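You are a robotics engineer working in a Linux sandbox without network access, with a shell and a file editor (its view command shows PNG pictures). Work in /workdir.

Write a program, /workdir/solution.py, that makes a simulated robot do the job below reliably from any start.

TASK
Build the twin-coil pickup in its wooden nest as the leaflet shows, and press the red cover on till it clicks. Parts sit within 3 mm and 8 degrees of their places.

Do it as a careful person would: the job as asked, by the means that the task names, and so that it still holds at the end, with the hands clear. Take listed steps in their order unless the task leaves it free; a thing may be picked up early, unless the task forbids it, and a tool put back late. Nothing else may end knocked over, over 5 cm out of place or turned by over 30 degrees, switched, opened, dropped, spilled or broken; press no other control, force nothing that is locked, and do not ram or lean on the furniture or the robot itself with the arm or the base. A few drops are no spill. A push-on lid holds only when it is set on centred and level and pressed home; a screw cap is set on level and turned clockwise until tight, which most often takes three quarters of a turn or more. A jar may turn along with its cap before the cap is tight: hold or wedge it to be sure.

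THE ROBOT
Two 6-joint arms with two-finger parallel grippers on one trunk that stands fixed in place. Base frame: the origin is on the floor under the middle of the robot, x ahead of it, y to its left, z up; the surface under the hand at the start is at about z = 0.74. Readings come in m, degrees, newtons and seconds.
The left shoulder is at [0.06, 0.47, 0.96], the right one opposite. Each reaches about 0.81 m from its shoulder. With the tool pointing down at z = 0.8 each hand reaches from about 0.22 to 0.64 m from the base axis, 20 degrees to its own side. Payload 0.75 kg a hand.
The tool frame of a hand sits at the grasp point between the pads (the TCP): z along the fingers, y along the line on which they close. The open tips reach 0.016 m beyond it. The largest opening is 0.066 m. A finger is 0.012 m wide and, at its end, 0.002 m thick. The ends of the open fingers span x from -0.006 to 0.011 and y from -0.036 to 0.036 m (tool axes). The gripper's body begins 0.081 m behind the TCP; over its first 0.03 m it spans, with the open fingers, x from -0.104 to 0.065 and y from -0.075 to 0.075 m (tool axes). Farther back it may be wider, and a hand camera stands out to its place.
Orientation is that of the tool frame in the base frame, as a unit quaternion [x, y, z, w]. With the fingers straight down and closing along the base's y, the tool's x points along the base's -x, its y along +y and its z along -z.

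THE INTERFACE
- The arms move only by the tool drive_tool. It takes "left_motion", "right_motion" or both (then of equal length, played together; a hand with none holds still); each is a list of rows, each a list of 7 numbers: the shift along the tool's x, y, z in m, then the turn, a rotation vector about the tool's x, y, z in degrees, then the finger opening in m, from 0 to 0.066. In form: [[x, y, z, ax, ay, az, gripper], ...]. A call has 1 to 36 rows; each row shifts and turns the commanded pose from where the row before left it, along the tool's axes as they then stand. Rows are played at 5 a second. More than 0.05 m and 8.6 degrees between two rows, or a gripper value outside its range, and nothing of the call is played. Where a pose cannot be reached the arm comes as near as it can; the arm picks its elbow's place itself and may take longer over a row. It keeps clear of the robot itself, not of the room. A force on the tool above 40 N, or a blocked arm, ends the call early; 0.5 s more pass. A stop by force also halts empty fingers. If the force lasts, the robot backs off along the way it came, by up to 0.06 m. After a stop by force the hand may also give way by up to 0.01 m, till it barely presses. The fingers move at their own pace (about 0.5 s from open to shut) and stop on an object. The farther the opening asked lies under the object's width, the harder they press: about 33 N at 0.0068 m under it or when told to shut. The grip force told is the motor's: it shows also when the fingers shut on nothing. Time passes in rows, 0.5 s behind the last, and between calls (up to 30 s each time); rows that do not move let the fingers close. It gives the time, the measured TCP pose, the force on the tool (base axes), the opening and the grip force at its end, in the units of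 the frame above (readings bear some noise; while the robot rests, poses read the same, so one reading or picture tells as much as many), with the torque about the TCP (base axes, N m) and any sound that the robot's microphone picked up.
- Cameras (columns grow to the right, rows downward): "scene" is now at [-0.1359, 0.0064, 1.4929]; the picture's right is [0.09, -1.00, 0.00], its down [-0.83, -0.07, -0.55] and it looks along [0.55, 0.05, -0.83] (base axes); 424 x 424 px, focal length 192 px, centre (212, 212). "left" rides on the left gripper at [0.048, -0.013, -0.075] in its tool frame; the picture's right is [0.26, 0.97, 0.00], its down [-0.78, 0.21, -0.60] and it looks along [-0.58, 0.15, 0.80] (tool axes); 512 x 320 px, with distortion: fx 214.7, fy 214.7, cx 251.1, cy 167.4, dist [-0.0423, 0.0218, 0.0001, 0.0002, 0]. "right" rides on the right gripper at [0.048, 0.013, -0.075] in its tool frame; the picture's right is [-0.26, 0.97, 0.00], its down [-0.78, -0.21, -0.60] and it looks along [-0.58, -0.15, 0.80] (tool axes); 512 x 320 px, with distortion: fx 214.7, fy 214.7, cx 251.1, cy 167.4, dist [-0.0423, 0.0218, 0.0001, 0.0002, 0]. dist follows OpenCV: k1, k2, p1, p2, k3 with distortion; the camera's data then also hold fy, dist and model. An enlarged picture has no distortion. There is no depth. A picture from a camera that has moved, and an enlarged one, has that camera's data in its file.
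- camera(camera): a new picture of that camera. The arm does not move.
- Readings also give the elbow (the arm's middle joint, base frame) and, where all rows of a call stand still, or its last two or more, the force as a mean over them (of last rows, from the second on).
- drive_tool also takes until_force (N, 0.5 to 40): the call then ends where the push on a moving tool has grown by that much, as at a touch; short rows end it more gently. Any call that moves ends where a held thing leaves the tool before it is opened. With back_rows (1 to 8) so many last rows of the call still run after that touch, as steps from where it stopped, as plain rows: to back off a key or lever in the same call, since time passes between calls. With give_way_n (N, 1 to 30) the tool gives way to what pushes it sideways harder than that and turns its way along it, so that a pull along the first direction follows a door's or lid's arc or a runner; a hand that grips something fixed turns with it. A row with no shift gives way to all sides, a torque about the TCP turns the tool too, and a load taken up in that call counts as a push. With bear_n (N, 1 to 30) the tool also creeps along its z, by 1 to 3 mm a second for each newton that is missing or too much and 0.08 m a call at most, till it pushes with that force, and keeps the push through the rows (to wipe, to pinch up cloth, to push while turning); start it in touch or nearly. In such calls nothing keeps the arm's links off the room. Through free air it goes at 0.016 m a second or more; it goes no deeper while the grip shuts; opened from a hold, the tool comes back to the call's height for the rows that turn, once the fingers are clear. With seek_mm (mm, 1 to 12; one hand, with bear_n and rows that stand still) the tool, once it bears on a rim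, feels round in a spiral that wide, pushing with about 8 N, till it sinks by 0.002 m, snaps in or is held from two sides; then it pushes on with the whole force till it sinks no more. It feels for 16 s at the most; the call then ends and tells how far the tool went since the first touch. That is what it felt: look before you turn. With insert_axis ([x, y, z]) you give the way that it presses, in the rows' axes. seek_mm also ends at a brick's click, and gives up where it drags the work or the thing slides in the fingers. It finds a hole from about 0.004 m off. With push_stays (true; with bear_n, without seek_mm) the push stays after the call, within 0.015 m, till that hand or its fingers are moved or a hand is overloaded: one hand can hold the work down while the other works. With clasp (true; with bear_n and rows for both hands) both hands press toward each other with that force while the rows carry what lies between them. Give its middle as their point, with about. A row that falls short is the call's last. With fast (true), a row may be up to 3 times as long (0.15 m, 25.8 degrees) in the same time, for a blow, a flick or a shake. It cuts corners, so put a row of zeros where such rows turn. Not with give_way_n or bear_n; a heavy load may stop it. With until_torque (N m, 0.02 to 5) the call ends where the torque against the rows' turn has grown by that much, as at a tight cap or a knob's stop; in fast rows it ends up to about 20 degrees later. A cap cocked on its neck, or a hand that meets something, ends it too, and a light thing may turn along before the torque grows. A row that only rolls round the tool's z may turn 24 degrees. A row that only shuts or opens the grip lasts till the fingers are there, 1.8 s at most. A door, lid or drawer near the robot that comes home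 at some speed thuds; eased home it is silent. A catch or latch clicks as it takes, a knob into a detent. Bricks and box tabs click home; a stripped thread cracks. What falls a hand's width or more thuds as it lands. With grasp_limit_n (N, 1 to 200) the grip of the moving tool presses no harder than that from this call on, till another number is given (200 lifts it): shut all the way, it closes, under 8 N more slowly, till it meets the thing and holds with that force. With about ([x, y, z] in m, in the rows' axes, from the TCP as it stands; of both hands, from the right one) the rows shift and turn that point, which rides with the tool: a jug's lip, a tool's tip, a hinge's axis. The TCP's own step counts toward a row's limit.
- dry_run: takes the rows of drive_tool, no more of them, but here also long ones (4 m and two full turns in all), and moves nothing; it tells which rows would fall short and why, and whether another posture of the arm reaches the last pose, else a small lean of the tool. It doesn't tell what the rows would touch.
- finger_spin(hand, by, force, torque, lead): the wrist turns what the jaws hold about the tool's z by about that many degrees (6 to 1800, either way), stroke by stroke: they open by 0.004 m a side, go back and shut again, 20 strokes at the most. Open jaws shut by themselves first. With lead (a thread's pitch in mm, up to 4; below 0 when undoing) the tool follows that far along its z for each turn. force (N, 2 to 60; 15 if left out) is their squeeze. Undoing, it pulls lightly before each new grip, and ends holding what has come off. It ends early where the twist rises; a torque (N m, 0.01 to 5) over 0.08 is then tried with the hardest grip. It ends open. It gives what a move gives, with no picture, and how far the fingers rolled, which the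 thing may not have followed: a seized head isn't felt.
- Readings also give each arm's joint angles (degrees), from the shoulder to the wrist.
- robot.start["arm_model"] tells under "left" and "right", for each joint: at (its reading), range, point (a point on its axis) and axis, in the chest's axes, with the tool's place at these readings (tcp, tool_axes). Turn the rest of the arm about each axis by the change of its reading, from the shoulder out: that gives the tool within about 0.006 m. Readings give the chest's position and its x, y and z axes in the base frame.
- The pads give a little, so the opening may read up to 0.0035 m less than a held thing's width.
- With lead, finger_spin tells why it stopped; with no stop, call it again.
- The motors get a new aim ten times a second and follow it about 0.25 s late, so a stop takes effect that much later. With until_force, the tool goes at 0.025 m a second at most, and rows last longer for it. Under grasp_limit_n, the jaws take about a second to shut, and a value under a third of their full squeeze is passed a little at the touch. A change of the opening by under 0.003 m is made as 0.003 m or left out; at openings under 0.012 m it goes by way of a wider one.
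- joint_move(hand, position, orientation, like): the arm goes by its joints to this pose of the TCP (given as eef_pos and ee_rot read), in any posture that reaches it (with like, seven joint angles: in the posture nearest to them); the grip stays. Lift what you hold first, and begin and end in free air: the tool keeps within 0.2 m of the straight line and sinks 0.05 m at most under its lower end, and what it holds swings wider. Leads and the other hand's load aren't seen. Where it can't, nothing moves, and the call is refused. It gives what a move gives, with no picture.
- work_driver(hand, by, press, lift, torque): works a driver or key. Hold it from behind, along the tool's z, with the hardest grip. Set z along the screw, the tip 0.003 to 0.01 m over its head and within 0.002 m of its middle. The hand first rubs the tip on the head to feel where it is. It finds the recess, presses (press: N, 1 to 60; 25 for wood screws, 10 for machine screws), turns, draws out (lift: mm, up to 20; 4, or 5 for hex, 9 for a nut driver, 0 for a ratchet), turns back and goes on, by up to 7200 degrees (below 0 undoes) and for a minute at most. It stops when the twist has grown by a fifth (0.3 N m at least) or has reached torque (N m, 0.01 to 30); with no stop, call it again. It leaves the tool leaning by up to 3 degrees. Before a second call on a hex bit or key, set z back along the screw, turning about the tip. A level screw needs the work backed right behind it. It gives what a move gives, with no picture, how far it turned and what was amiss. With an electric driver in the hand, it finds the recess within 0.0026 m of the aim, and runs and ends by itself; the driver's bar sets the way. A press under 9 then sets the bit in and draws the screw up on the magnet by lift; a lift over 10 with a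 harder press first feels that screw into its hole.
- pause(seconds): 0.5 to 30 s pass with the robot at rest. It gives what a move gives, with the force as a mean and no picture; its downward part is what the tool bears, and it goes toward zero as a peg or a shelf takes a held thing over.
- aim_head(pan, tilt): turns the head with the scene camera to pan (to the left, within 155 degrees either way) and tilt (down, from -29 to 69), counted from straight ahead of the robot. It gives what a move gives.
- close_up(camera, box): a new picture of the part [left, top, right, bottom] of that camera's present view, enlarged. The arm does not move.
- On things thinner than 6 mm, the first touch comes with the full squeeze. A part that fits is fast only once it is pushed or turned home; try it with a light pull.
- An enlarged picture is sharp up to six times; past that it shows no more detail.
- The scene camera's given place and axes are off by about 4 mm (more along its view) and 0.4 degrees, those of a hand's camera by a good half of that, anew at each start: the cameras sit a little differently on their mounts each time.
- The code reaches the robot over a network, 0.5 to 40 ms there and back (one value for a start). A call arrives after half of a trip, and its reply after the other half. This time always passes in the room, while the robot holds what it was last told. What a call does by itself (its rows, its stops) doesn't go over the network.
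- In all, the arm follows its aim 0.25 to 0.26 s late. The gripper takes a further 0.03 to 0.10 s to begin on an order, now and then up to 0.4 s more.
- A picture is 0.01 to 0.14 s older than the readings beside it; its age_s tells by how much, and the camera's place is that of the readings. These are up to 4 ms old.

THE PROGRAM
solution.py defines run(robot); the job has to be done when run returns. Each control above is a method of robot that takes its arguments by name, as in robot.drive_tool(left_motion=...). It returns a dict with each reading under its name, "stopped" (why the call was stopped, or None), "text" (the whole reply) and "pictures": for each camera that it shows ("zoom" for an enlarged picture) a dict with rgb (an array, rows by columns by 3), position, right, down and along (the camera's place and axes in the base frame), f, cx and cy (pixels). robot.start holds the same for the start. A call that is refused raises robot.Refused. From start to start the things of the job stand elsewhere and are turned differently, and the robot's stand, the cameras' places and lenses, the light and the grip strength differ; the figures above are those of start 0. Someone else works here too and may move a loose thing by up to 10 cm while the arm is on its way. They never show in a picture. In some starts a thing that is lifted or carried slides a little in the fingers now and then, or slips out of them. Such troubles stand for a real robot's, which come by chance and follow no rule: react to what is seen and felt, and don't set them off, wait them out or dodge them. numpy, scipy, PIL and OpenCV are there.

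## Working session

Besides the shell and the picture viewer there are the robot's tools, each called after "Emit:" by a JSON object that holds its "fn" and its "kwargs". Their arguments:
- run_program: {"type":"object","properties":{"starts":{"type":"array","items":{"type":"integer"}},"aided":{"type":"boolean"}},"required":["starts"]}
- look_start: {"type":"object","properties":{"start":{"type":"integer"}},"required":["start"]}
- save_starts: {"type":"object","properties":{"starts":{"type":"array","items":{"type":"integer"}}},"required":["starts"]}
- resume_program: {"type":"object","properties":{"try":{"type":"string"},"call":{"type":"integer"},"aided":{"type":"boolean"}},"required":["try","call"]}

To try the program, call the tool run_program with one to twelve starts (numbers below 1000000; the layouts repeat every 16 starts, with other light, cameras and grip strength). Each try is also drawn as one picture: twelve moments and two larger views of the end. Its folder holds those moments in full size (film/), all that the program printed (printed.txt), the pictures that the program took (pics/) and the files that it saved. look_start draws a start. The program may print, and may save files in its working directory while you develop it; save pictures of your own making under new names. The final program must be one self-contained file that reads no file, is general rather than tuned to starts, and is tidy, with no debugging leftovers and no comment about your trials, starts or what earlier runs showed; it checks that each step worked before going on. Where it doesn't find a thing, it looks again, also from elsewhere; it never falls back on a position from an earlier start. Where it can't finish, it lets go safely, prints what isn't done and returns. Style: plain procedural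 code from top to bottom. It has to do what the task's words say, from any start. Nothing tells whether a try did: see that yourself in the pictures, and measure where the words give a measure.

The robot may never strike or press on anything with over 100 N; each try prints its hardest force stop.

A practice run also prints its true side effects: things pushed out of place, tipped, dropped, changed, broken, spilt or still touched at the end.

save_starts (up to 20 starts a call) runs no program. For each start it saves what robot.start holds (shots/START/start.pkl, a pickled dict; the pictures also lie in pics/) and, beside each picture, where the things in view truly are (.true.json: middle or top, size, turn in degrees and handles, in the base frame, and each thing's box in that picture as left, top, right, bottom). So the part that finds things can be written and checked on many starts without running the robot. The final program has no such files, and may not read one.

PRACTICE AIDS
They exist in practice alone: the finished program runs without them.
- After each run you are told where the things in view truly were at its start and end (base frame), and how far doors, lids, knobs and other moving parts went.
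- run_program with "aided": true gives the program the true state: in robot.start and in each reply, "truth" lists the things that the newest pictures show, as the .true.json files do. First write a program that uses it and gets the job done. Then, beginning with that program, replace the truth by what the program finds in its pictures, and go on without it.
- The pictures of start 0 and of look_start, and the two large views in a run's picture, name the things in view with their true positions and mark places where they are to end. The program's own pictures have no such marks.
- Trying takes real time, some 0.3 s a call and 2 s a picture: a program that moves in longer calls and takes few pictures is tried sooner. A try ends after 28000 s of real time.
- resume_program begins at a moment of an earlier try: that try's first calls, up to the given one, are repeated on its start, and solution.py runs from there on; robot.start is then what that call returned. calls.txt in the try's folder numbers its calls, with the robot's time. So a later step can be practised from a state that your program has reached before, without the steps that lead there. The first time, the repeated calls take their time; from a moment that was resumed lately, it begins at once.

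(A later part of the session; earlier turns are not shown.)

```bash
cd /workdir && cat src/a_geom.py src/b_shapes.py
```

```text
"""Builds the twin-coil pickup: base, two magnets, two coils, eight pole pieces and the cover.

Things are found by colour and measured by fitting their edges to the pictures. The hand cameras
also teach the program where the fingers truly are. Lengths are in m, poses are 4 x 4 matrices.
"""
from functools import lru_cache

import cv2
import numpy as np
from scipy import ndimage
from scipy.optimize import least_squares
from scipy.spatial.transform import Rotation

MM = 0.001
DEG = np.pi / 180
TABLE = 0.74
OPEN = 0.066
SIDE = {"left": 1.0, "right": -1.0}
OTHER = {"left": "right", "right": "left"}


# ---------------------------------------------------------------- poses

def shift(x=0.0, y=0.0, z=0.0):
    T = np.eye(4)
    T[:3, 3] = x, y, z
    return T


def turn(axis, angle):
    """Rotation about axis 0, 1 or 2."""
    T = np.eye(4)
    i, j = (axis + 1) % 3, (axis + 2) % 3
    T[i, i] = T[j, j] = np.cos(angle)
    T[j, i] = np.sin(angle)
    T[i, j] = -T[j, i]
    return T


def inverse(T):
    U = np.eye(4)
    U[:3, :3] = T[:3, :3].T
    U[:3, 3] = -T[:3, 3] @ T[:3, :3]
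    return U


def to_pose(twist):
    """Pose from a shift and a rotation vector."""
    T = shift(*twist[:3])
    T[:3, :3] = cv2.Rodrigues(np.array(twist[3:], float))[0]
    return T


def to_twist(T):
    return np.r_[T[:3, 3], Rotation.from_matrix(T[:3, :3]).as_rotvec()]


def apply(T, points):
    return np.asarray(points) @ T[:3, :3].T + T[:3, 3]


def unit(v):
    return v / (np.linalg.norm(v, axis=-1, keepdims=True) + 1e-12)


def yaw_of(T):
    return np.arctan2(T[1, 0], T[0, 0])


def tilt_of(T):
    return np.arccos(np.clip(T[2, 2], -1, 1))


def distance(A, B):
    return np.linalg.norm(A[:3, 3] - B[:3, 3])


# ---------------------------------------------------------------- the arms' kinematics

ELBOW_OFFSET, UPPER_ARM, FOREARM, HAND = 0.05955, 0.3, 0.3, 0.1997


def joint_frames(hand, q):
    """The frame behind each of the six joints, and last that of the tool."""
    s = -SIDE[hand]
    links = [shift(0.06, 0.47 * SIDE[hand], 0.96) @ turn(2, s * q[0]), turn(1, q[1]),
             shift(ELBOW_OFFSET, 0, UPPER_ARM) @ turn(1, q[2]), shift(z=FOREARM) @ turn(2, s * q[3]),
             turn(1, q[4]), turn(2, s * q[5]), shift(z=HAND)]
    frames = links[:1]
    for link in links[1:]:
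        frames.append(frames[-1] @ link)
    return frames


def forward(hand, q):
    return joint_frames(hand, q)[-1]


def backward(hand, T, reach=0.605):
    """Joint angles for a tool pose. If that is out of reach, the wrist keeps its height and stays short of it."""
    s = -SIDE[hand]
    w = T[:3, 3] - HAND * T[:3, 2] - [0.06, 0.47 * SIDE[hand], 0.96]
    w[:2] *= min(1, np.sqrt(reach ** 2 - w[2] ** 2) / np.linalg.norm(w[:2]))
    a, b, d = np.hypot(ELBOW_OFFSET, UPPER_ARM), FOREARM, np.linalg.norm(w)
    crank = np.arctan2(ELBOW_OFFSET, UPPER_ARM)
    waist = np.arctan2(w[1], w[0])
    shoulder = np.arccos(w[2] / d) - np.arccos((a * a + d * d - b * b) / (2 * a * d)) - crank
    elbow = np.pi - np.arccos((a * a + b * b - d * d) / (2 * a * b)) + crank
    M = (turn(2, waist) @ turn(1, shoulder + elbow))[:3, :3].T @ T[:3, :3]
    return np.array([s * waist, shoulder, elbow, s * np.arctan2(M[1, 2], M[0, 2]),
                     np.arccos(np.clip(M[2, 2], -1, 1)), s * np.arctan2(M[2, 1], -M[2, 0])])


# ---------------------------------------------------------------- shapes of the things
# A shape has its origin in the middle of its underside and x along its length. It is made of
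# edges (rows of point, tangent, and the normal of a face that must look at the camera),
# boxes (low and high corner) and upright rods (x, y, foot, top, radius). Sizes are given in mm.

def line(a, b, facing=(0, 0, 1), count=None):
    a, b = np.array(a, float), np.array(b, float)
    count = count or max(1, int(np.linalg.norm(b - a) / 2.5))
    t = (np.arange(count)[:, None] + 0.5) / count
    return np.hstack([(a + t * (b - a)) * MM, np.tile(unit(b - a), (count, 1)), np.tile(facing, (count, 1))])


def arc(x, y, z, radius, start=0, end=360, count=12, foot=False):
    a = (start + (end - start) * (np.arange(count) + 0.5) / count) * DEG
    out = np.c_[np.cos(a), np.sin(a), 0 * a]
    facing = out if foot else np.tile([0, 0, 1], (count, 1))
    return np.hstack([([x, y, z] + radius * out) * MM, np.cross([0, 0, 1], out), facing])


def outline(length, width, radius, z, x=0.0, y=0.0, foot=0):
    """A rounded rectangle: a top edge, or the foot of an outer (1) or inner (-1) wall."""
    a, b = length / 2 - radius, width / 2 - radius
    edges = []
    for s in (1, -1):
        edges.append(line((x - a, y + s * width / 2, z), (x + a, y + s * width / 2, z), (0, s * foot, not foot)))
        if b > 1:
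            edges.append(line((x + s * length / 2, y - b, z), (x + s * length / 2, y + b, z), (s * foot, 0, not foot)))
    for k, (sx, sy) in enumerate([(1, 1), (-1, 1), (-1, -1), (1, -1)] if radius else []):
        edges.append(arc(x + sx * a, y + sy * b, z, radius, 90 * k, 90 * k + 90, 2 + int(radius / 1.8), foot))
    return np.vstack(edges)


def block(length, width, radius, foot, top, x=0.0, y=0.0):
    return np.vstack([outline(length, width, radius, top, x, y), outline(length, width, radius, foot, x, y, 1)])


def slab(length, width, radius, foot, top, x=0.0, y=0.0):
    """Boxes that fill a block with rounded corners."""
    insets = [(0.03, 0.76), (0.3, 0.3), (0.76, 0.03)] if radius else [(0, 0)]
    halves = [(length / 2 - a * radius, width / 2 - b * radius) for a, b in insets]
    return [[(x - a, y - b, foot), (x + a, y + b, top)] for a, b in halves]


def shape(edges, boxes, rods=()):
    return {"edges": np.vstack(edges), "boxes": np.reshape(boxes, (-1, 2, 3)) * MM, "rods": np.reshape(rods, (-1, 5)) * MM}


CORNERS = [(1, 1), (1, -1), (-1, 1), (-1, -1)]
HOLES = [-28.5, -9.5, 9.5, 28.5]
ROW, PIN = 11.6, 42.0


def nest_shape():
    a, b, wall, gap, floor, top = 54.9, 28.9, 5.55, 16.25, 14, 18.7
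    edges, boxes = [block(140, 90, 6.5, 0.5, floor)], slab(140, 90, 6.5, 0, floor)
    for s, u in CORNERS:
        boxes += slab(wall, b + wall, 0, 0, top, s * (a + wall / 2), u * (b + wall) / 2)
        boxes += slab(a - gap, wall, 0, 0, top, s * (a + gap) / 2, u * (b + wall / 2))
        edges.append(arc(63 * s, 39 * u, floor + 0.2, 3.1))
        path = np.array([(a, 0), (a, b), (gap, b), (gap, b + wall), (a + wall, b + wall), (a + wall, 0)]) * [s, u]
        for p, q, facing in zip(path, path[1:], [(-s, 0, 0), (0, -u, 0), (-s, 0, 0), (0, u, 0), (s, 0, 0)]):
            edges += [line((*p, top), (*q, top)), line((*p, floor), (*q, floor), facing)]
    return shape(edges, boxes)


def base_shape():
    edges = [block(108, 56, 4.4, 0.4, 2), block(98.6, 46.7, 3.2, 2, 6)]
    boxes = slab(108, 56, 4.4, 0, 2) + slab(98, 9.8, 0, 0, 6)
    for s in (1, -1):
        edges += [outline(73.4, 13.4, 0, 6, 0, s * ROW), outline(73.4, 13.4, 0, 2, 0, s * ROW, -1)]
        boxes += slab(93, 5, 0, 0, 6, 0, s * 20.8) + slab(12.6, 42, 0, 0, 6, s * 43)
    for s, u in CORNERS:
        edges.append(arc(s * PIN, u * ROW, 23.75, 1.1, count=6))
        boxes += slab(2.7, 2.7, 0, 0, 23, s * PIN, u * ROW)
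    return shape(edges, boxes, [(s * PIN, u * ROW, 6, 21, 1.9) for s, u in CORNERS])


SHAPES = {
    "nest": nest_shape(),
    "rack": shape([block(72, 160, 4.7, 0.5, 15)] + [arc(x, y, 15, 5.2) for x in (-20, 20) for y in (-60, -20, 20, 60)],
                  slab(72, 160, 4.7, 0, 15)),
    "rest": shape([block(8, 48, 0, 0.5, 10, x) for x in (-34, 34)] + [block(92, 16, 0, 0.5, 3)],
                  slab(8, 48, 0, 0, 10, -34) + slab(8, 48, 0, 0, 10, 34) + slab(92, 16, 0, 0, 3)),
    "base": base_shape(),
    "magnet": shape([outline(71.3, 11.35, 0, 7.95), outline(71.9, 11.9, 0, 0.5, foot=1)], slab(71.9, 11.9, 0, 0, 7.9)),
    "coil": shape([outline(95.6, 21.6, 10.8, 14)] + [outline(95.9, 21.9, 10.95, z, foot=1) for z in (0.5, 12.8)]
                  + [arc(x, 0, 14, 5.35, count=16) for x in HOLES] + [arc(x, 0, 14, 2.75) for x in (-PIN, PIN)],
                  slab(95.9, 21.9, 10.95, 12.8, 14) + slab(92, 18, 9, 0, 13) + slab(95.9, 21.9, 10.95, 0, 1.2)),
    "pole": shape([arc(0, 0, 21.2, 4.0, count=16), arc(0, 0, 0.8, 4.7, count=12, foot=True)],
                  slab(9.4, 9.4, 4.7, 0, 20.8), [(0, 0, 1.5, 20, 4.7)]),
    "cover": shape([block(104, 51.9, 5.5, 0.5, 28)] + [arc(x, y, 28, 5.55, count=16) for x in HOLES for y in (-ROW, ROW)],
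                   slab(104, 51.9, 5.5, 0, 28)),
}
SIZES = {"base": (108, 56, 6), "magnet": (72, 12, 8), "coil": (96, 22, 14), "pole": (9.4, 9.4, 21.2), "cover": (104, 52, 28)}

# Where the fixtures stand and where the parts belong, seen from the nest, in the leaflet's order.
FIXTURES = {"nest": shift(), "rack": shift(x=0.155), "rest": shift(y=0.117)}
SEATS = {
    "base": [shift(z=0.014)],
    "magnet": [shift(0, y * MM, 0.016) for y in (-ROW, ROW)],
    "coil": [shift(0, y * MM, 0.024) for y in (-ROW, ROW)],
    "pole": [shift(x * MM, y * MM, 0.024) for y in (-ROW, ROW) for x in HOLES],
    "cover": [shift(z=0.016)],
}


def finger_shape(opening):
    """The finger edges that a hand's camera sees, in the tool's frame."""
    edges = []
    for s in (1, -1):
        y, inner, back = s * opening / 2 / MM, (0, -s, -0.07), (0, 0, -1)
        edges += [line((8.7, y + s * 1.55, 16), (14.55, y + s * 15.0, -14), back), line((8.7, y, 16), (-1.3, y, 16), inner, 6),
                  line((8.7, y, 16), (14.55, y + s * 2.85, -14), back), line((-1.3, y, 16), (-11.8, y + s * 2.85, -14), inner)]
    return shape(edges, [])


def finger_planes(opening):
    """The fingers as solids of six planes each, in the tool's frame."""
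    y, solids = opening / 2 / MM, []
    for s in (1, -1):
        solids.append([(0, 0, 1, -16), (0, 0, -1, -70), (1, 0, 0.22, -12.2), (-1, 0, 0.35, -6.9),
                       (0, -s, -0.095, y + 1.5), (0, s, 0.45, -y - 8.75)])
        solids.append([(0.45, 0, 1, 31), (0, 0, -1, -70), (1, 0, 0, -30), (-1, 0, 0, -25), (0, -s, 0, y + 8), (0, s, 0, -y - 26)])
    return np.array(solids) * [1, 1, 1, MM]
```

```bash
cd /workdir && cat src/c_move.py
```

```text
# ---------------------------------------------------------------- moving an arm
# An arm is a dict. Its "errors" say how it differs from its readings: six numbers for its stand,
# six for its joints and six for its camera's mount. Each joint sags under its command and trails it.

LOWEST = np.array([-170, -100, 32, -170, 12, -171]) * DEG
HIGHEST = np.array([170, 66.5, 170, 170, 122, 171]) * DEG
SPARE = np.array([3, 2.5, 8, 3, 6, 3]) * DEG
SAG = np.array([0, 0.6, 0, 0.15, 0.2, 0]) * DEG
LAG = np.array([0.15, 1.15, 0.4, 0, 0.1, 0]) * DEG
STIFFNESS = np.array([43, 265, 227, 78, 37, 10])  # N m for each radian
SMALL = np.repeat([MM, DEG], 3)
TIP = np.array([3.7, 0, 16]) * MM


def new_arm(robot, hand):
    arm = {"robot": robot, "hand": hand, "opening": OPEN, "held": None, "errors": np.zeros(18), "heard": "", "failed": []}
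    take_reading(arm, robot.start)
    arm["command"] = forward(hand, arm["joints"])
    arm["mount"] = inverse(arm["command"]) @ camera_pose(robot.start["pictures"][hand])
    return arm


def camera_pose(picture):
    T = shift(*picture["position"])
    T[:3, :3] = Rotation.from_matrix(np.c_[picture["right"], picture["down"], picture["along"]]).as_matrix()
    return T


def take_reading(arm, reply):
    hand = arm["hand"]
    T = shift(*reply[hand + "_eef_pos"])
    T[:3, :3] = Rotation.from_quat(reply[hand + "_ee_rot"]).as_matrix()
    arm.update(joints=backward(hand, T), width=reply[hand + "_width"])


def tool_pose(arm, joints=None):
    """Where the tool truly is at these readings."""
    joints = arm["joints"] if joints is None else joints
    return to_pose(arm["errors"][:6]) @ forward(arm["hand"], joints + arm["errors"][6:12])


def joints_for(arm, pose):
    return backward(arm["hand"], inverse(to_pose(arm["errors"][:6])) @ pose, 0.5995) - arm["errors"][6:12]


def room(joints):
    """How far the joint that is nearest to its limit can still go."""
    return min(np.min(joints - LOWEST), np.min(HIGHEST - joints))


def take_stock(arm):
    """After a stop the robot's command is unknown; this lifts the hand a little and sets the command to where it is."""
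    robot, hand = arm["robot"], arm["hand"]
    for _ in range(4):
        row = (0.01 * forward(hand, arm["joints"])[2, :3]).tolist() + [0, 0, 0, round(float(arm["opening"]), 4)]
        take_reading(arm, robot.drive_tool(**{hand + "_motion": [row, row]}))
        T = arm["command"] = forward(hand, arm["joints"])
        try:
            take_reading(arm, robot.joint_move(hand=hand, position=T[:3, 3].tolist(), like=np.insert(arm["joints"] / DEG, 2, 0).tolist(),
                                               orientation=Rotation.from_matrix(T[:3, :3]).as_quat().tolist()))
            return
        except robot.Refused:
            log("joint_move refused")
            continue


def drive(arm, commands, **options):
    """Plays a list of commanded joint angles, rounded as the robot does it. Tells whether all of it ran."""
    rows = []
    for q in commands:
        goal = forward(arm["hand"], np.clip(q, LOWEST - SPARE, HIGHEST + SPARE))
        whole = to_twist(inverse(arm["command"]) @ goal)
        for left in range(1 + int(max(np.linalg.norm(whole[:3]) / 0.048, np.linalg.norm(whole[3:]) / (8.3 * DEG))), 0, -1):
            step = to_twist(inverse(arm["command"]) @ goal) / left
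            row = np.r_[np.round(step[:3], 4), np.round(step[3:] / DEG, 1)]
            arm["command"] = arm["command"] @ to_pose(row * [1, 1, 1, DEG, DEG, DEG])
            rows.append(row.tolist() + [round(float(arm["opening"]), 4)])
    for k in range(0, len(rows), 36):
        reply = arm["robot"].drive_tool(**{arm["hand"] + "_motion": rows[k:k + 36]}, **options)
        take_reading(arm, reply)
        arm["heard"] += reply["text"]
        if reply["stopped"] or "out of reach" in reply["text"]:
            take_stock(arm)
            return False
    return True


def follow(arm, path, rest=0):
    """Takes the joints along a path, each led by its lag."""
    way, before, commands = np.zeros(6), arm["joints"], []
    for q in path:
        way = np.where(np.abs(q - before) > 0.05 * DEG, np.sign(q - before), way)
        commands.append(q - SAG + way * LAG)
        before = q
    return drive(arm, commands + commands[-1:] * rest)


def straight(arm, start, end, stride=0.02):
    """Joint angles along a straight line of the tool."""
    step = to_twist(inverse(start) @ end)
    count = 1 + int(max(np.linalg.norm(step[:3]) / stride, np.linalg.norm(step[3:]) / (6 * DEG)))
    return [joints_for(arm, start @ to_pose(step * (k + 1) / count)) for k in range(count)]


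def miss(arm, goal, point):
    """The shift and turn, in the room's axes, that would take a point of the tool to its goal."""
    T = tool_pose(arm)
    return np.r_[apply(goal, point) - apply(T, point), to_twist(goal @ inverse(T))[3:]]


def jacobian(arm, point):
    """How each joint shifts and turns a point of the tool."""
    frames = joint_frames(arm["hand"], arm["joints"] + arm["errors"][6:12])
    axes = [F[:3, 1] if j in (1, 2, 4) else -SIDE[arm["hand"]] * F[:3, 2] for j, F in enumerate(frames[:6])]
    return np.array([np.r_[np.cross(a, apply(frames[-1], point) - F[:3, 3]), a] for a, F in zip(axes, frames)]).T


def nudge(arm, wanted, point):
    """A small shift and turn of a point of the tool. Waist and elbow stick, so shoulder and wrist make it."""
    weight = 1 / np.array([0.1 * MM, 0.1 * MM, 0.1 * MM, DEG, DEG, 0.2 * DEG])
    step = np.linalg.lstsq(weight[:, None] * jacobian(arm, point) * [0, 1, 0, 1, 1, 1], weight * wanted, rcond=None)[0]
    command = backward(arm["hand"], arm["command"])
    command[1] = max(command[1], arm["joints"][1] - 0.4 * DEG)
    return drive(arm, [command + step] * 2)


def lead(arm):
    """How far the command lies under the tool; it grows when the tool bears on something."""
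    return forward(arm["hand"], arm["joints"])[2, 3] - arm["command"][2, 3]


def lower(arm, goal, point, firmness=11 * MM):
    """Feels its way straight down to the goal. Returns how far above it the tool came to rest."""
    heights, drops = [-miss(arm, goal, point)[2]], []
    while heights[-1] > 0.8 * MM and len(drops) < 30:
        if len(drops) > 1 and heights[-3] - heights[-1] < 0.25 * sum(drops[-2:]) and lead(arm) > firmness:
            break
        drops.append(min(np.clip(0.4 * heights[-1], 2.5 * MM, 4 * MM), max(0.9 * heights[-1], 1.5 * MM)))
        gain = 0.8 if len(drops) == 1 else 0.5
        wanted = gain * np.clip(miss(arm, goal, point), -3 * SMALL, 3 * SMALL) * [1, 1, 0, 0, 0, 1] - [0, 0, drops[-1], 0, 0, 0]
        moved = nudge(arm, wanted, point)
        heights.append(-miss(arm, goal, point)[2])
        log("   step", np.round(miss(arm, goal, point) / SMALL, 1), "lead", lead(arm) / MM)
        if not moved:
            return np.inf
    return heights[-1]


def bear_down(arm, force):
    """Presses straight down with the fingertips, which are in touch already, and eases off again."""
    touch = backward(arm["hand"], arm["command"])
    flex = -force * jacobian(arm, TIP)[2] / STIFFNESS
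    return drive(arm, [touch + part * flex for part in np.r_[np.linspace(0, 1, 9), 1, 1, 1, 1, np.linspace(1, 0, 6)]])


def rise(arm, height):
    here = tool_pose(arm)
    return follow(arm, straight(arm, here, shift(z=height) @ here, 0.01))


def set_fingers(arm, opening, **options):
    arm["opening"] = opening
    return drive(arm, [backward(arm["hand"], arm["command"])], **options)
```

```bash
cd /workdir && cat src/d_fit.py src/e_find.py
```

```text
# ---------------------------------------------------------------- fitting shapes to pictures
# A view is a picture with the pose of its camera. A group is a list of (shape, pose) that move as one.

def project(view, points):
    """Pixel columns and rows of points, and their depth."""
    p = apply(inverse(view["pose"]), points)
    depth = np.maximum(p[..., 2:], 1e-4)
    return view["f"] * p[..., :2] / depth + view["centre"], depth[..., 0]


def box_planes(form, pose):
    """The boxes of a shape as sets of six planes; inside is where all of them are negative."""
    planes = np.zeros((len(form["boxes"]), 6, 4))
    planes[:, :3, :3], planes[:, 3:, :3] = np.eye(3), -np.eye(3)
    planes[:, :3, 3], planes[:, 3:, 3] = -form["boxes"][:, 1], form["boxes"][:, 0]
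    return planes @ inverse(pose)


def crossing(points, eye, solids, grow=0.0):
    """How far along the way from each point to the eye the last solid is left; 0 for a clear way."""
    level = np.einsum("spk,nk->nsp", solids[..., :3], points) + solids[..., 3] - grow
    slope = np.einsum("spk,nk->nsp", solids[..., :3], eye - points) + 1e-12
    t = -level / slope
    enter = np.where(slope < 0, t, 0).max(axis=2, initial=0)
    leave = np.where(slope > 0, t, 1).min(axis=2, initial=1)
    return np.where(enter < leave, leave, 0).max(axis=1, initial=0)


def hidden(points, eye, solids, grow):
    """Which points lie behind one of the solids, each grown by so much."""
    return crossing(points, eye, solids, grow) > 0


def planes_of(solids):
    return np.vstack([np.zeros((0, 6, 4))] + [box_planes(form, at) for form, at in solids])


def ground(points, solids, grow=0.0):
    """How high above the table the solids stand at these points."""
    foot = points * [1, 1, 0] + [0, 0, TABLE]
    return crossing(foot, foot + [0, 0, 1], planes_of(solids), grow)


def visible_edges(view, group, pose, screens=()):
    """Points and tangents, in the group's frame, of the edges that the view should show."""
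    eye = view["pose"][:3, 3]
    edges, solids = [], []
    for form, at in group:
        local_eye = apply(inverse(pose @ at), eye)
        own = [form["edges"]]
        for x, y, foot, top, radius in form["rods"] / MM:
            toward = local_eye[:2] / MM - [x, y]
            spread = np.arccos(min(1, radius / np.linalg.norm(toward)))
            if spread > 1:
                for a in np.arctan2(toward[1], toward[0]) + np.array([-spread, spread]):
                    u, v = x + radius * np.cos(a), y + radius * np.sin(a)
                    own.append(line((u, v, foot), (u, v, top), unit(local_eye), 8))
        own = np.vstack(own)
        own = own[np.sum(own[:, 6:] * unit(local_eye - own[:, :3]), axis=1) > 0.1]
        edges.append(np.hstack([apply(at, own[:, :3]), own[:, 3:6] @ at[:3, :3].T]))
        solids.append(box_planes(form, pose @ at))
    edges = np.vstack(edges)
    uv, depth = project(view, apply(pose, edges[:, :3]))
    height, width = view["rgb"].shape[:2]
    edges = edges[(depth > 0.02) & (uv > 3).all(axis=1) & (uv < [width - 4, height - 4]).all(axis=1)]
    edges = edges[~hidden(apply(pose, edges[:, :3]), eye, view["fingers"], 0.5 * MM)]
    edges = edges[~hidden(apply(pose, edges[:, :3]), eye, planes_of(screens), np.array([1.5, 1.5, 0, 1.5, 1.5, 0]) * MM - 0.15 * MM)]
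    return edges[~hidden(apply(pose, edges[:, :3]), eye, np.vstack(solids), -0.15 * MM)]


def edge_pixels(view, edges, pose):
    """Where the edges fall in the picture, and their normals there."""
    uv = project(view, apply(pose, edges[:, :3]))[0]
    along = unit(project(view, apply(pose, edges[:, :3] + 1e-4 * edges[:, 3:]))[0] - uv)
    return uv, along[:, ::-1] * [1, -1]


def sample(image, uv):
    uv = uv.astype(np.float32)
    return cv2.remap(image, uv[..., 0], uv[..., 1], cv2.INTER_LINEAR, borderMode=cv2.BORDER_REPLICATE)


def match_edges(view, uv, normal, reach):
    """For each edge point, the offset along its normal to the likeliest step in colour, and its clearness."""
    span = int(2 * reach) + 3
    offsets = np.arange(-span, span + 1.0)
    across = uv[:, None] + offsets[:, None] * normal[:, None]
    along = (normal[:, ::-1] * [-1, 1])[:, None]
    profile = sum(sample(view["colour"], across + k * along) for k in (-1.5, -0.5, 0.5, 1.5)) / 4
    step = np.linalg.norm(profile[:, 2:] - profile[:, :-2], axis=2) / 2
    before, here, after = step[:, :-2], step[:, 1:-1], step[:, 2:]
    where = offsets[2:-2] + np.clip((after - before) / (2 * np.maximum(2 * here - before - after, 1e-6)), -0.5, 0.5)
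    contrast = here / (profile[:, 2:-2, 0] + 30)
    clear = np.where((here >= before) & (here > after), contrast ** 2 / (contrast ** 2 + 0.025 ** 2), 0)
    best = np.argmax(clear * (0.3 + contrast) * np.exp(-0.5 * (where / reach) ** 2), axis=1)
    rows = np.arange(len(uv))
    return where[rows, best], clear[rows, best]


def fit(view, group, pose, spread, start=None, screens=(), reach=5.0):
    """Moves the group onto the picture's edges.

    It is held to pose by spread (standard deviations of shift and turn, in its own axes). Returns the
    fitted pose, the share of its edge points that were found, and what the picture tells of each axis.
    """
    prior = np.diag(1 / np.square(spread))
    T = pose if start is None else start
    for k, scale in enumerate(np.geomspace(reach, 1.2, 7)):
        if k in (0, 3):
            edges = visible_edges(view, group, T, screens)
            if len(edges) < 6:
                return T, 0.0, np.zeros((6, 6))
        uv, normal = edge_pixels(view, edges, T)
        offset, clear = match_edges(view, uv, normal, scale)
        to_camera = inverse(view["pose"]) @ T
        p = apply(to_camera, edges[:, :3])
        pull = np.c_[normal, -np.sum(normal * p[:, :2], axis=1) / p[:, 2]] * view["f"] / p[:, 2:] @ to_camera[:3, :3]
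        J = np.hstack([pull, np.cross(edges[:, :3], pull)])
        away, delta = to_twist(inverse(pose) @ T), np.zeros(6)
        for _ in range(4):
            weight = clear / (1 + ((offset - J @ delta) / (0.8 * scale)) ** 2) ** 2 / scale
            information = J.T @ (weight[:, None] * J)
            delta = np.linalg.solve(information + prior, J.T @ (weight * offset) - prior @ away)
        T = T @ to_pose(delta)
    return T, np.mean(clear * (np.abs(offset - J @ delta) < 1.2)), information


def edge_maps(view, blur):
    """For eight directions, how surely an edge with that normal runs near each pixel."""
    smooth = cv2.GaussianBlur(view["colour"], (0, 0), 0.8)
    gy, gx = np.gradient(smooth, axis=(0, 1))
    xx, xy, yy = (gx * gx).sum(2), (gx * gy).sum(2), (gy * gy).sum(2)
    power = (xx + yy) / (smooth[..., 0] + 30) ** 2
    clear = power / (power + 0.03 ** 2)
    twice = np.arctan2(2 * xy, xx - yy)
    kernel = np.ones((2 * blur + 1,) * 2, np.uint8)
    maps = [clear * np.maximum(np.cos(twice - k * np.pi / 4), 0) ** 3 for k in range(8)]
    return np.array([cv2.GaussianBlur(cv2.dilate(m.astype(np.float32), kernel), (0, 0), 1 + blur / 2) for m in maps])


def search(view, group, pose, radius, yaws=(0.0,), screens=(), keep=3):
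    """The best few poses, slid and turned in the group's own plane, to start a fit from."""
    edges = visible_edges(view, group, pose, screens)
    if len(edges) < 6:
        return [pose]
    edges = edges[::1 + len(edges) // 250]
    pixel = np.median(project(view, apply(pose, edges[:, :3]))[1]) / view["f"]
    pitch = max(2.5 * pixel, radius / 14)
    blur = round(pitch / pixel / 2)
    if blur not in view["maps"]:
        view["maps"][blur] = edge_maps(view, blur)
    maps = view["maps"][blur]
    steps = np.arange(-int(radius / pitch) - 1, int(radius / pitch) + 2) * pitch
    slides = np.stack(np.meshgrid(steps, steps, [0.0], indexing="ij"), axis=-1)
    scores = []
    for yaw in yaws:
        T = pose @ turn(2, yaw)
        normal = edge_pixels(view, edges, T)[1]
        way = np.round(np.arctan2(normal[:, 1], normal[:, 0]) / (np.pi / 8)).astype(int) % 8
        uv = np.round(project(view, apply(T, edges[:, :3]) + slides @ pose[:3, :3].T)[0]).astype(int)
        inside = np.clip(uv, 0, np.array(maps.shape[:0:-1]) - 1)
        scores.append((maps[way, inside[..., 1], inside[..., 0]] * (inside == uv).all(axis=-1)).mean(axis=-1))
    scores = np.array(scores)
    peaks = np.argwhere(scores == ndimage.maximum_filter(scores, 3))
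    peaks = sorted(peaks, key=lambda p: -scores[tuple(p)])[:keep]
    return [pose @ shift(steps[i], steps[j]) @ turn(2, yaws[k]) for k, i, j in peaks]


def locate(view, group, pose, spread, radius, yaws=(0.0,), screens=()):
    """The best fit within radius of pose."""
    fits = [fit(view, group, pose, spread, start, screens) for start in [pose] + search(view, group, pose, radius, yaws, screens)]
    return max(fits, key=lambda f: f[1])



# ---------------------------------------------------------------- finding the loose parts
# A thing is a dict with its kind and pose. A tint is log brightness, log red / green and
# log blue / green, each counted from the colour of the mat.

TINTS = {  # lowest and highest tint of the face that looks up
    "cover": ((-2.0, 0.6, -0.3), (0.0, 2.0, 0.3)),
    "base": ((-1.5, -0.9, -0.12), (0.5, -0.22, 0.12)),
    "coil": ((-1.5, -0.09, 0.06), (-0.4, 0.09, 0.24)),
    "magnet": ((-0.6, -0.08, 0.1), (0.2, 0.04, 0.23)),
    "pole": ((-0.35, -0.125, 0.055), (1.0, 0.04, 0.3)),
}
LIES = [  # kind, pose at rest on the table, and length, width and height in mm of the face that looks up
    ("cover", shift(), (106, 56, 16)),
    ("base", shift(), (108, 56, 9)),
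    ("coil", shift(), (92, 22, 14)),
    ("magnet", shift(), (72, 12, 8)),
    ("pole", shift(), (7, 7, 21.2)),
    ("pole", shift(-10.6 * MM, 0, 4.7 * MM) @ turn(1, np.pi / 2), (19, 5, 8.5)),
]
END_OVER = shift(z=21.2 * MM) @ turn(1, np.pi)
AREA = np.array([(-0.29, -0.225), (0.34, 0.2)])  # where parts are looked for, seen from the nest
FLAT = np.array([5 * MM, 5 * MM, 0.3 * MM, 0.003, 0.003, 0.2])
TILTED = np.array([8 * MM, 8 * MM, 5 * MM, 0.15, 0.15, 0.2])


def tint(rgb):
    r, g, b = np.moveaxis(np.log(rgb + 4), -1, 0)
    return np.stack([g, r - g, b - g], axis=-1)


def likeness(view, kind):
    """How much each pixel is coloured like this kind of part."""
    low, high = TINTS[kind]
    margin = np.minimum(view["tint"] - low, high - view["tint"]) / [0.2, 0.04, 0.04]
    return np.clip(0.5 + margin.min(axis=2), 0, 1).astype(np.float32)


def solids_of(things):
    return [(SHAPES[t["kind"]], t["pose"]) for t in things]


def middle(thing):
    return apply(thing["pose"], [0, 0, SIZES[thing["kind"]][2] / 2 * MM])


def in_sight(view, points, screens=(), grow=2 * MM):
    uv, depth = project(view, points)
    seen = (depth > 0.02) & (uv > 2).all(axis=1) & (uv < np.array(view["rgb"].shape[1::-1]) - 3).all(axis=1)
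    seen[seen] = ~hidden(points[seen], view["pose"][:3, 3], np.vstack([view["fingers"], planes_of(screens)]), grow)
    return seen


def silhouette(view, screens):
    """The pixels that these solids cover."""
    mask = np.zeros(view["rgb"].shape[:2], np.uint8)
    for form, at in screens:
        for corners in form["boxes"]:
            uv, depth = project(view, apply(at, np.stack(np.meshgrid(*corners.T), axis=-1).reshape(-1, 3)))
            if depth.min() > 0.01:
                cv2.fillConvexPoly(mask, cv2.convexHull(np.round(uv).astype(np.int32)), 1)
    return cv2.dilate(mask, np.ones((3, 3), np.uint8))


def patches(view, nest, likely, free, face):
    """Where a patch of the face's size stands out in the map: its score, its middle and its yaw."""
    length, width, height = face
    cell = 1.0 if length < 30 else 2.0
    spans = [np.arange(low - 0.04, high + 0.04, cell * MM) for low, high in AREA.T]
    grid = np.stack(np.meshgrid(*spans, [height * MM]), axis=-1)[:, :, 0]
    uv, depth = project(view, apply(nest, grid))
    uv[(depth < 0.02) | (depth > 1.3 * cell * MM * view["f"])] = -9
    top, known = [sample(m.astype(np.float32), uv) * (uv > 0).all(axis=2) * (uv < m.shape[::-1]).all(axis=2) for m in (likely * free, free)]
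    half = int((np.hypot(length, width) / 2 + 8) / cell)
    x, y = np.meshgrid(*[np.arange(-half, half + 1) * cell] * 2)
    yaws, scores = np.arange(0, 180, 180 if length == width else 15 if length < 30 else 7.5) * DEG, []
    for yaw in yaws:
        u, v = x * np.cos(yaw) + y * np.sin(yaw), y * np.cos(yaw) - x * np.sin(yaw)
        out = np.maximum(np.abs(u) - length / 2, np.abs(v) - width / 2)
        inner, rim = [(k / k.sum()).astype(np.float32) for k in (out < 0, (out > 1.5) & (out < 5))]
        score = cv2.filter2D(top, -1, inner) / np.maximum(cv2.filter2D(known, -1, inner), 0.7) - cv2.filter2D(top, -1, rim)
        scores.append(cv2.GaussianBlur(score, (0, 0), width / 14 / cell))
    best = np.max(scores, axis=0) * ((grid[..., :2] > AREA[0]) & (grid[..., :2] < AREA[1])).all(axis=2)
    found = []
    while best.max() > 0.3 and len(found) < 30:
        i, j = np.unravel_index(np.argmax(best), best.shape)
        yaw = yaws[np.argmax([s[i, j] for s in scores])]
        found.append((best[i, j], apply(nest, grid[i, j]), yaw + yaw_of(nest)))
        cv2.ellipse(best, ((int(j), int(i)), ((1.4 * length + 6) / cell, (1.5 * width + 8) / cell), yaw / DEG), 0, -1)
    return found


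def resting_places(view, point, solids):
    """The spots along the line of sight to a face at which its part would rest on the table or on a solid."""
    rises = np.arange(0, 42) * MM
    sight = view["pose"][:3, 3] - point
    spots = point + np.outer(rises / sight[2], sight)
    spots[:, 2] = ground(spots, solids, 0.1 * MM)
    return spots[np.abs(spots[:, 2] - rises) <= 0.5 * MM] + [0, 0, TABLE]


def measure(view, kind, pose, spread, radius, screens, yaws=(0.0,)):
    """Fits one part; spread is given along the table, with x along the part. Returns its pose and the share of edges found."""
    lying = kind == "pole" and abs(pose[2, 2]) < 0.5
    centre, along = middle({"kind": kind, "pose": pose}), pose[:3, 2 if lying else 0]
    flip = END_OVER if lying and along @ (view["pose"][:3, 3] - centre) < 0 else np.eye(4)
    flat = shift(*centre) @ turn(2, np.arctan2(along[1], along[0]))
    lie = inverse(flat) @ pose
    T, share, _ = locate(view, [(SHAPES[kind], lie @ flip)], flat, spread, radius, yaws, screens)
    return T @ lie, share


def upright(thing):
    return abs(thing["pose"][2, 2]) > 0.7


def credit(view, thing, likely, free):
    """How well a find is borne out: wholly in view, coloured as it should be, and unlike what is round it."""
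    half = np.array(SIZES[thing["kind"]]) / 2 * MM
    spread = np.stack(np.meshgrid(np.linspace(-1, 1, 7), [-1, 0, 1], [0, 2]), axis=-1).reshape(-1, 3)
    whole = in_sight(view, apply(thing["pose"], half * spread), grow=0).mean()
    pixels = view["f"] * MM / project(view, middle(thing))[1]
    away = cv2.distanceTransform(1 - silhouette(view, solids_of([thing])), cv2.DIST_L2, 3) / pixels
    rim = (away > 1) & (away < 4) & free
    apart = 1 - likely[rim].sum() / max(rim.sum(), 1)
    if thing["kind"] != "pole":
        return apart * min(1, whole / 0.85) ** 2
    if upright(thing):
        face = apply(thing["pose"], half * spread[spread[:, 2] > 0] * [0.5, 0.35, 1])
    else:
        axis = apply(thing["pose"], np.outer(np.linspace(4, 17, 12), [0, 0, MM]))
        face = axis + 4.7 * MM * unit(unit(view["pose"][:3, 3] - axis) + [0, 0, 0.5])
    uv = project(view, face)[0][None]
    bright = sample(view["tint"], uv)[0, :, 0]
    even = 1.5 - bright.std() / 0.12 if upright(thing) else 1 + bright.max() / 0.3
    return apart * whole ** 3 * min(1, sample(likely * free, uv).mean() / 0.8) ** 2 * np.clip(even, 0, 1)


def detect(view, nest, fixed):
    """The loose parts that the view shows, beside the fixed solids."""
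    things = []
    for kind in TINTS:
        solids = fixed + solids_of(things)
        free = view["clear"] & (silhouette(view, [s for s in fixed if s[0] is SHAPES[kind]]) == 0)
        for solid in solids:
            if solid[0] is SHAPES["magnet"] or solid[0] is SHAPES["coil"]:
                grey = silhouette(view, [solid]) > 0
                if grey.any():
                    free &= ~grey | (view["tint"][..., 0] > np.percentile(view["tint"][grey, 0], 70) + 0.15)
        likely, found = likeness(view, kind), []
        for _, lie, face in [entry for entry in LIES if entry[0] == kind]:
            yaws = (0.0,) if face[0] == face[1] else np.arange(-2, 3) * face[1] ** 0.5 / face[0]
            for score, point, yaw in patches(view, nest, likely, free, face):
                for spot in resting_places(view, point, solids if kind == "pole" else []):
                    pose = shift(*spot) @ turn(2, yaw) @ lie
                    pose, share = measure(view, kind, pose, FLAT, face[1] / 3.5 * MM, solids, yaws)
                    if kind == "base" or (share < 0.75 and kind != "pole"):
                        pose, share = measure(view, kind, pose, TILTED, 2 * MM, ())
                    thing = {"kind": kind, "pose": pose, "share": share, "score": score}
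                    thing["worth"] = share * credit(view, thing, likely, free) * min(1, 0.55 + score)
                    found.append(thing)
        taken = np.zeros(free.shape, bool)
        for thing in sorted(found, key=lambda t: -t["worth"]):
            own = silhouette(view, solids_of([thing])) > 0
            if thing["worth"] > 0.5 and (own & taken).sum() < 0.3 * own.sum():
                things.append(thing)
                taken |= own
    return things
```

```bash
cd /workdir && cat src/f_look.py
```

```text
# ---------------------------------------------------------------- keeping the hand clear
# The job is a dict with the robot, its arms, the nest's pose, the loose things and those that are built in.

MAP_CORNER, MAP_SHAPE = np.array([-0.42, -0.34]), (720, 900)
STAND_FRONT, STAND_HEIGHT = 0.195, 0.135


def fixed_solids(job):
    return [(SHAPES[kind], job["nest"] @ at) for kind, at in FIXTURES.items()] + solids_of(job["built"])


def all_solids(job, but=None):
    return fixed_solids(job) + solids_of([t for t in job["things"] if t is not but])


def box_corners(form):
    return np.array([np.stack(np.meshgrid(*corners.T), axis=-1).reshape(-1, 3) for corners in form["boxes"]])


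def height_map(job, but=None):
    """How high things stand, for each mm round the nest. Room is left for the mat's neighbours and the robot's stand."""
    heights = np.zeros(MAP_SHAPE, np.float32)
    boxes = [box for form, at in all_solids(job, but) for box in apply(inverse(job["nest"]) @ at, box_corners(form))]
    for box in sorted(boxes, key=lambda b: b[:, 2].max()):
        outline_cells = np.round((box[:, :2] - MAP_CORNER) / MM).astype(np.int32)
        cv2.fillConvexPoly(heights, cv2.convexHull(outline_cells), float(box[:, 2].max()))
    x, y = np.arange(MAP_SHAPE[1]) * MM + MAP_CORNER[0], np.arange(MAP_SHAPE[0])[:, None] * MM + MAP_CORNER[1]
    beside = 0.06 * ((x < -0.255) & (y < 0.03)) + 0.04 * ((x < -0.3) & (y >= 0.03)) + 0.035 * (x > 0.345)
    ends = np.maximum(2.5 * (-0.225 - y), STAND_HEIGHT * (job["nest"][0, 3] - y < STAND_FRONT))
    return np.maximum(heights, np.maximum(beside, ends)).astype(np.float32)


def widen(heights, margin):
    size = 2 * round(margin / MM) + 1
    return cv2.dilate(heights, cv2.getStructuringElement(cv2.MORPH_ELLIPSE if size < 12 else cv2.MORPH_RECT, (size, size)))


def overlap(job, heights, points):
    """How far the lowest of the points lies under the map."""
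    local = apply(inverse(job["nest"]), points)
    cells = np.clip(np.round((local[:, :2] - MAP_CORNER) / MM).astype(int), 0, [MAP_SHAPE[1] - 1, MAP_SHAPE[0] - 1])
    return np.max(heights[cells[:, 1], cells[:, 0]] - local[:, 2])


def lattice(*axes):
    return np.stack(np.meshgrid(*axes), axis=-1).reshape(-1, len(axes))


@lru_cache(maxsize=64)
def hand_points(*openings):
    """Points on the fingers, their rail, the camera and its bracket."""
    points = [lattice([-30, 30], np.linspace(-75, 75, 11), [-81]), lattice([42, 66], [-35, 0, 35], [-72, -97]),
              lattice([-104, -80], [-21, 21], [-105, -140])]
    for opening in openings:
        for z in (16, 14, 12, 9, 6, 2, -3, -9, -16, -24, -34):
            out = opening / 2 / MM + 8.75 - 0.45 * z
            points.append(lattice(np.linspace(0.35 * z - 6.9, 12.2 - 0.22 * z, 5), [-out, out], [z]))
        points.append(lattice([-25, 0, 30], [-opening / 2 / MM - 26, opening / 2 / MM + 26], [-42]))
    return np.vstack(points) * MM


def part_points(kind):
    length, width, height = SIZES[kind]
    return lattice(np.linspace(-length, length, 9) / 2, np.linspace(-width, width, 5) / 2, [0, height]) * MM


def travel(job, arm, goal, margin=0.012):
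    """Goes to a pose by way of a height that clears everything. Tells whether it got there."""
    body = hand_points(arm["width"], arm["opening"])
    if arm["held"]:
        body = np.vstack([body, apply(arm["held"]["pose"], part_points(arm["held"]["kind"]))])
    heights = np.maximum(widen(height_map(job), 0.02), 0.028)
    start, end = arm["joints"], joints_for(arm, goal)
    count = 2 + int(np.linalg.norm((end - start) * [3, 3, 2, 1, 1.3, 1]) / (7 * DEG))
    poses = [tool_pose(arm, q) for q in np.linspace(start, end, count)]
    lifts = ndimage.maximum_filter1d([max(0, overlap(job, heights, apply(T, body)) + margin) for T in poses], 3, output=float)
    lifts[-1] = max(lifts[-1], 0.012)
    raised = [shift(z=lift) @ T for lift, T in zip(lifts, poses)]
    across = [joints_for(arm, T) for T in raised[:1] + raised + raised[-1:]]
    return follow(arm, straight(arm, poses[0], raised[0], 0.015) + across + straight(arm, raised[-1], goal, 0.01), rest=1)


def park(arm):
    """Takes the hand up and aside, out of the scene camera's view."""
    home = backward(arm["hand"], shift(0.3, 0.47 * SIDE[arm["hand"]], 1.0) @ turn(1, np.pi))
    if np.abs(arm["joints"] - home)[:3].max() > 10 * DEG:
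        here = tool_pose(arm)
        path = straight(arm, here, shift(z=max(0, TABLE + 0.13 - here[2, 3])) @ here)
        home[5] = np.clip(path[-1][5], -2, 2)
        follow(arm, path + list(np.linspace(path[-1], home, 14)))


def call_up(job, hand):
    """Gives one arm the table to itself."""
    park(job["arms"][OTHER[hand]])
    return job["arms"][hand]


# ---------------------------------------------------------------- taking pictures

OPPONENT = np.array([[0.33, 0.34, 0.33], [1, -1, 0], [-0.5, -0.5, 1]], np.float32)
WIDE = [64, 0, 448, 240]


def make_view(picture, pose):
    rgb = picture["rgb"].astype(np.float32)
    return {"rgb": rgb, "colour": cv2.GaussianBlur(rgb @ OPPONENT.T, (0, 0), 0.6), "f": picture["f"], "maps": {},
            "centre": np.array([picture["cx"], picture["cy"]]) - 0.5, "pose": pose, "fingers": np.zeros((0, 6, 4))}


def box_around(picture, pose, points):
    """The part of a camera's full picture that shows these points."""
    size = np.array(picture["rgb"].shape[1::-1])
    uv = project({"pose": pose, "f": picture["f"], "centre": [picture["cx"], picture["cy"]]}, points)[0]
    low, high = np.clip(uv.min(axis=0), 0, size), np.clip(uv.max(axis=0), 0, size)
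    half = size / 2 * max(np.max((high - low) / size), 1 / 6)
    centre = np.clip((low + high) / 2, half, size - half)
    return [int(round(v)) for v in np.r_[centre - half, centre + half]]


def scene_view(job, points):
    box = box_around(job["scene"], job["scene pose"], points)
    return make_view(job["robot"].close_up(camera="scene", box=box)["pictures"]["zoom"], job["scene pose"])


def eye_of(arm):
    """The camera's true pose in the tool's frame."""
    return to_pose(arm["errors"][12:]) @ arm["mount"]


def anchor(arm, view):
    """Puts a hand's view where the arm's errors say it was taken from."""
    view["tool"] = tool_pose(arm, view["joints"])
    view["pose"] = view["tool"] @ eye_of(arm)
    view["fingers"] = finger_planes(view["width"]) @ inverse(view["tool"])
    return view


def hand_view(arm, points=None):
    robot, hand = arm["robot"], arm["hand"]
    box = WIDE if points is None else box_around(robot.start["pictures"][hand], tool_pose(arm) @ eye_of(arm), points)
    picture = robot.close_up(camera=hand, box=box)["pictures"]["zoom"]
    arm["joints"] = backward(hand, camera_pose(picture) @ inverse(arm["mount"]))
    return anchor(arm, dict(make_view(picture, None), joints=arm["joints"], width=arm["width"]))


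def tinted(job, view):
    """Adds the view's colours as counted from the mat's, and the pixels that the fingers leave clear."""
    colours = tint(cv2.GaussianBlur(view["rgb"], (0, 0), 0.8))
    mat = apply(job["nest"], lattice(np.arange(-0.21, 0.21, 0.01), np.arange(-0.16, 0.16, 0.01), [MM]))
    mat = mat[in_sight(view, mat, fixed_solids(job), 0)]
    samples = sample(colours, project(view, mat)[0][None]) if len(mat) > 5 else colours
    view["tint"] = colours - np.median(samples, axis=(0, 1))
    height, width = colours.shape[:2]
    pixels = lattice(np.arange(2, width, 4), np.arange(2, height, 4))
    rays = apply(view["pose"], np.c_[(pixels - view["centre"]) / view["f"], np.ones(len(pixels))])
    covered = hidden(rays, view["pose"][:3, 3], view["fingers"], MM).reshape(height // 4, -1)
    view["clear"] = cv2.resize(covered.astype(np.uint8), (width, height)) == 0
    return view


def viewpoints(arm, point, away):
    """Poses within reach from which the hand's camera looks steeply at a point."""
    sighted = apply(arm["mount"], away * unit(np.array([0, -0.33, 1])))
    heading = np.arctan2(point[1] - 0.47 * SIDE[arm["hand"]], point[0] - 0.06)
    turns = [turn(2, heading + swing) @ turn(1, np.pi - lean) @ turn(2, spin)
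             for swing, lean, spin in lattice([-50, -25, 0, 25, 50], [10, 20, 30, 40], np.arange(15, 360, 30)) * DEG]
    poses = [shift(*(point - apply(R, sighted))) @ R for R in turns]
    return [T for T in poses if room(joints_for(arm, T)) > 4 * DEG and (T @ arm["mount"])[2, 3] > point[2] + 0.87 * away]


# ---------------------------------------------------------------- finding the kit and learning the arms' errors

KIT = [(SHAPES[kind], at) for kind, at in FIXTURES.items()]
ERROR_SIZES = np.repeat([6 * MM, 0.4 * DEG, 1.5 * DEG, 1.5 * DEG, 2 * MM, 0.3 * DEG], 3)


def find_kit(job):
    """Finds the nest with the scene camera, and sets that camera's pose right by it."""
    for pan, tilt in [(0, 51), (15, 47), (-15, 47)]:
        job["robot"].aim_head(pan=pan, tilt=tilt)
        job["scene"] = job["robot"].camera(camera="scene")["pictures"]["scene"]
        job["scene pose"] = camera_pose(job["scene"])
        side = 0.6 * np.tan(pan * DEG)
        view = scene_view(job, lattice([0.3, 0.6], [side - 0.28, side + 0.34], [TABLE]))
        starts = [search(view, KIT, shift(x, side + y, TABLE) @ turn(2, np.pi / 2), 0.055, (-0.08, 0, 0.08), keep=1)[0]
                  for x in (0.42, 0.52) for y in (-0.1, 0, 0.1)]
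        nest, share, _ = max([fit(view, KIT, T, [0.01, 0.01, 1e-4, 1e-4, 1e-4, 0.05]) for T in starts], key=lambda f: f[1])
        if share > 0.45:
            job["nest"] = shift(nest[0, 3], nest[1, 3], TABLE) @ turn(2, yaw_of(nest))
            seen = fit(view, KIT, job["nest"], [0.01, 0.01, 0.005, 0.007, 0.007, 0.03])[0]
            job["scene pose"] = job["nest"] @ inverse(seen) @ job["scene pose"]
            return True
    return False


def sighting(view, pose, information, joints=None):
    """What a fit tells about the camera: the pose seen from it and the weight of that."""
    doubt = np.linalg.inv(information + np.eye(6)) + np.diag(np.repeat([0.12 * MM, 0.05 * DEG], 3) ** 2)
    return {"seen": inverse(pose) @ view["pose"], "weight": np.linalg.cholesky(np.linalg.inv(doubt)).T, "joints": joints}


def misfits(scaled, arm, nest, sightings):
    """How badly a set of errors explains the sightings of the kit and of the fingers."""
    arm["errors"] = scaled * ERROR_SIZES
    eye, rest = inverse(eye_of(arm)), [scaled]
    for s in sightings:
        target = np.eye(4) if s["joints"] is None else inverse(tool_pose(arm, s["joints"])) @ nest
        rest.append(s["weight"] @ to_twist(s["seen"] @ eye @ target))
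    return np.concatenate(rest)


def explain(job, arm, sightings):
    best = least_squares(misfits, arm["errors"] / ERROR_SIZES, args=(arm, job["nest"], sightings),
                         loss="soft_l1", f_scale=2, max_nfev=30)
    arm["errors"] = best.x * ERROR_SIZES


def sight_fingers(view):
    group, bare = [(finger_shape(view["width"]), np.eye(4))], dict(view, fingers=np.zeros((0, 6, 4)))
    spread = ERROR_SIZES[12:]
    fits = [locate(bare, group, view["tool"] @ shift(z=z * MM), spread, 5 * MM) for z in (-2, 0, 2)]
    pose, share, information = fit(bare, group, view["tool"], spread, max(fits, key=lambda f: f[1])[0], reach=2)
    trace("fingers", view, group, pose, share)
    return [sighting(view, pose, information)] if share > 0.6 else []


def sight_kit(job, view, doubt):
    spread, screens = np.repeat([doubt, 4 * doubt], 3), solids_of(job["things"])
    levels = (-0.5, 0, 0.5) if doubt > 0.02 else (0,)
    starts = [T for z in levels for T in search(view, KIT, job["nest"] @ shift(z=z * doubt), 1.3 * doubt, np.array([-2, 0, 2]) * doubt)]
    fits = [fit(view, KIT, job["nest"], spread, T, screens, 4 + 300 * doubt) for T in [job["nest"]] + starts]
    pose, share, information = fit(view, KIT, job["nest"], 10 * spread, max(fits, key=lambda f: f[1])[0], screens, 3)
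    trace("kit", view, KIT, pose, share)
    return [sighting(view, pose, information, view["joints"])] if share > 0.55 else []


def calibrate(job, arm):
    """Looks at the kit and the fingers from postures that differ widely, and works out the arm's errors."""
    spots = apply(job["nest"], [(0.02, 0.01, 0), (0.11, 0, 0), (0.03, 0.08, 0)])
    postures = np.array([joints_for(arm, T) for spot in spots for T in viewpoints(arm, spot, 0.215)])
    chosen = [postures[np.argmax([tool_pose(arm, q)[2, 3] for q in postures])]]
    for _ in range(6):
        gaps = np.linalg.norm((postures[:, None] - chosen) * [4, 2, 2, 2, 2, 0.5], axis=2)
        chosen.append(postures[np.argmax(gaps.min(axis=1))])
    views = []
    for k, q in enumerate(sorted(chosen, key=lambda q: q[5])):
        arm["opening"] = (0.064, 0.048, 0.032)[k % 3]
        travel(job, arm, tool_pose(arm, q), 0.045)
        views.append(hand_view(arm))
    fingers, kit = [s for view in views for s in sight_fingers(view)], []
    for view in views:
        kit += sight_kit(job, anchor(arm, view), 0.03 / (1 + len(kit)))
        explain(job, arm, fingers + kit)
    kit = [s for view in views for s in sight_kit(job, anchor(arm, view), 0.004)]
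    explain(job, arm, fingers + kit)
    log("calibrated", arm["hand"], len(fingers), len(kit), arm["errors"] / ERROR_SIZES, misfits(arm["errors"] / ERROR_SIZES, arm, job["nest"], fingers + kit)[18:].reshape(-1, 6).std(axis=1))
    return len(kit) >= 4 and len(fingers) >= 2
```

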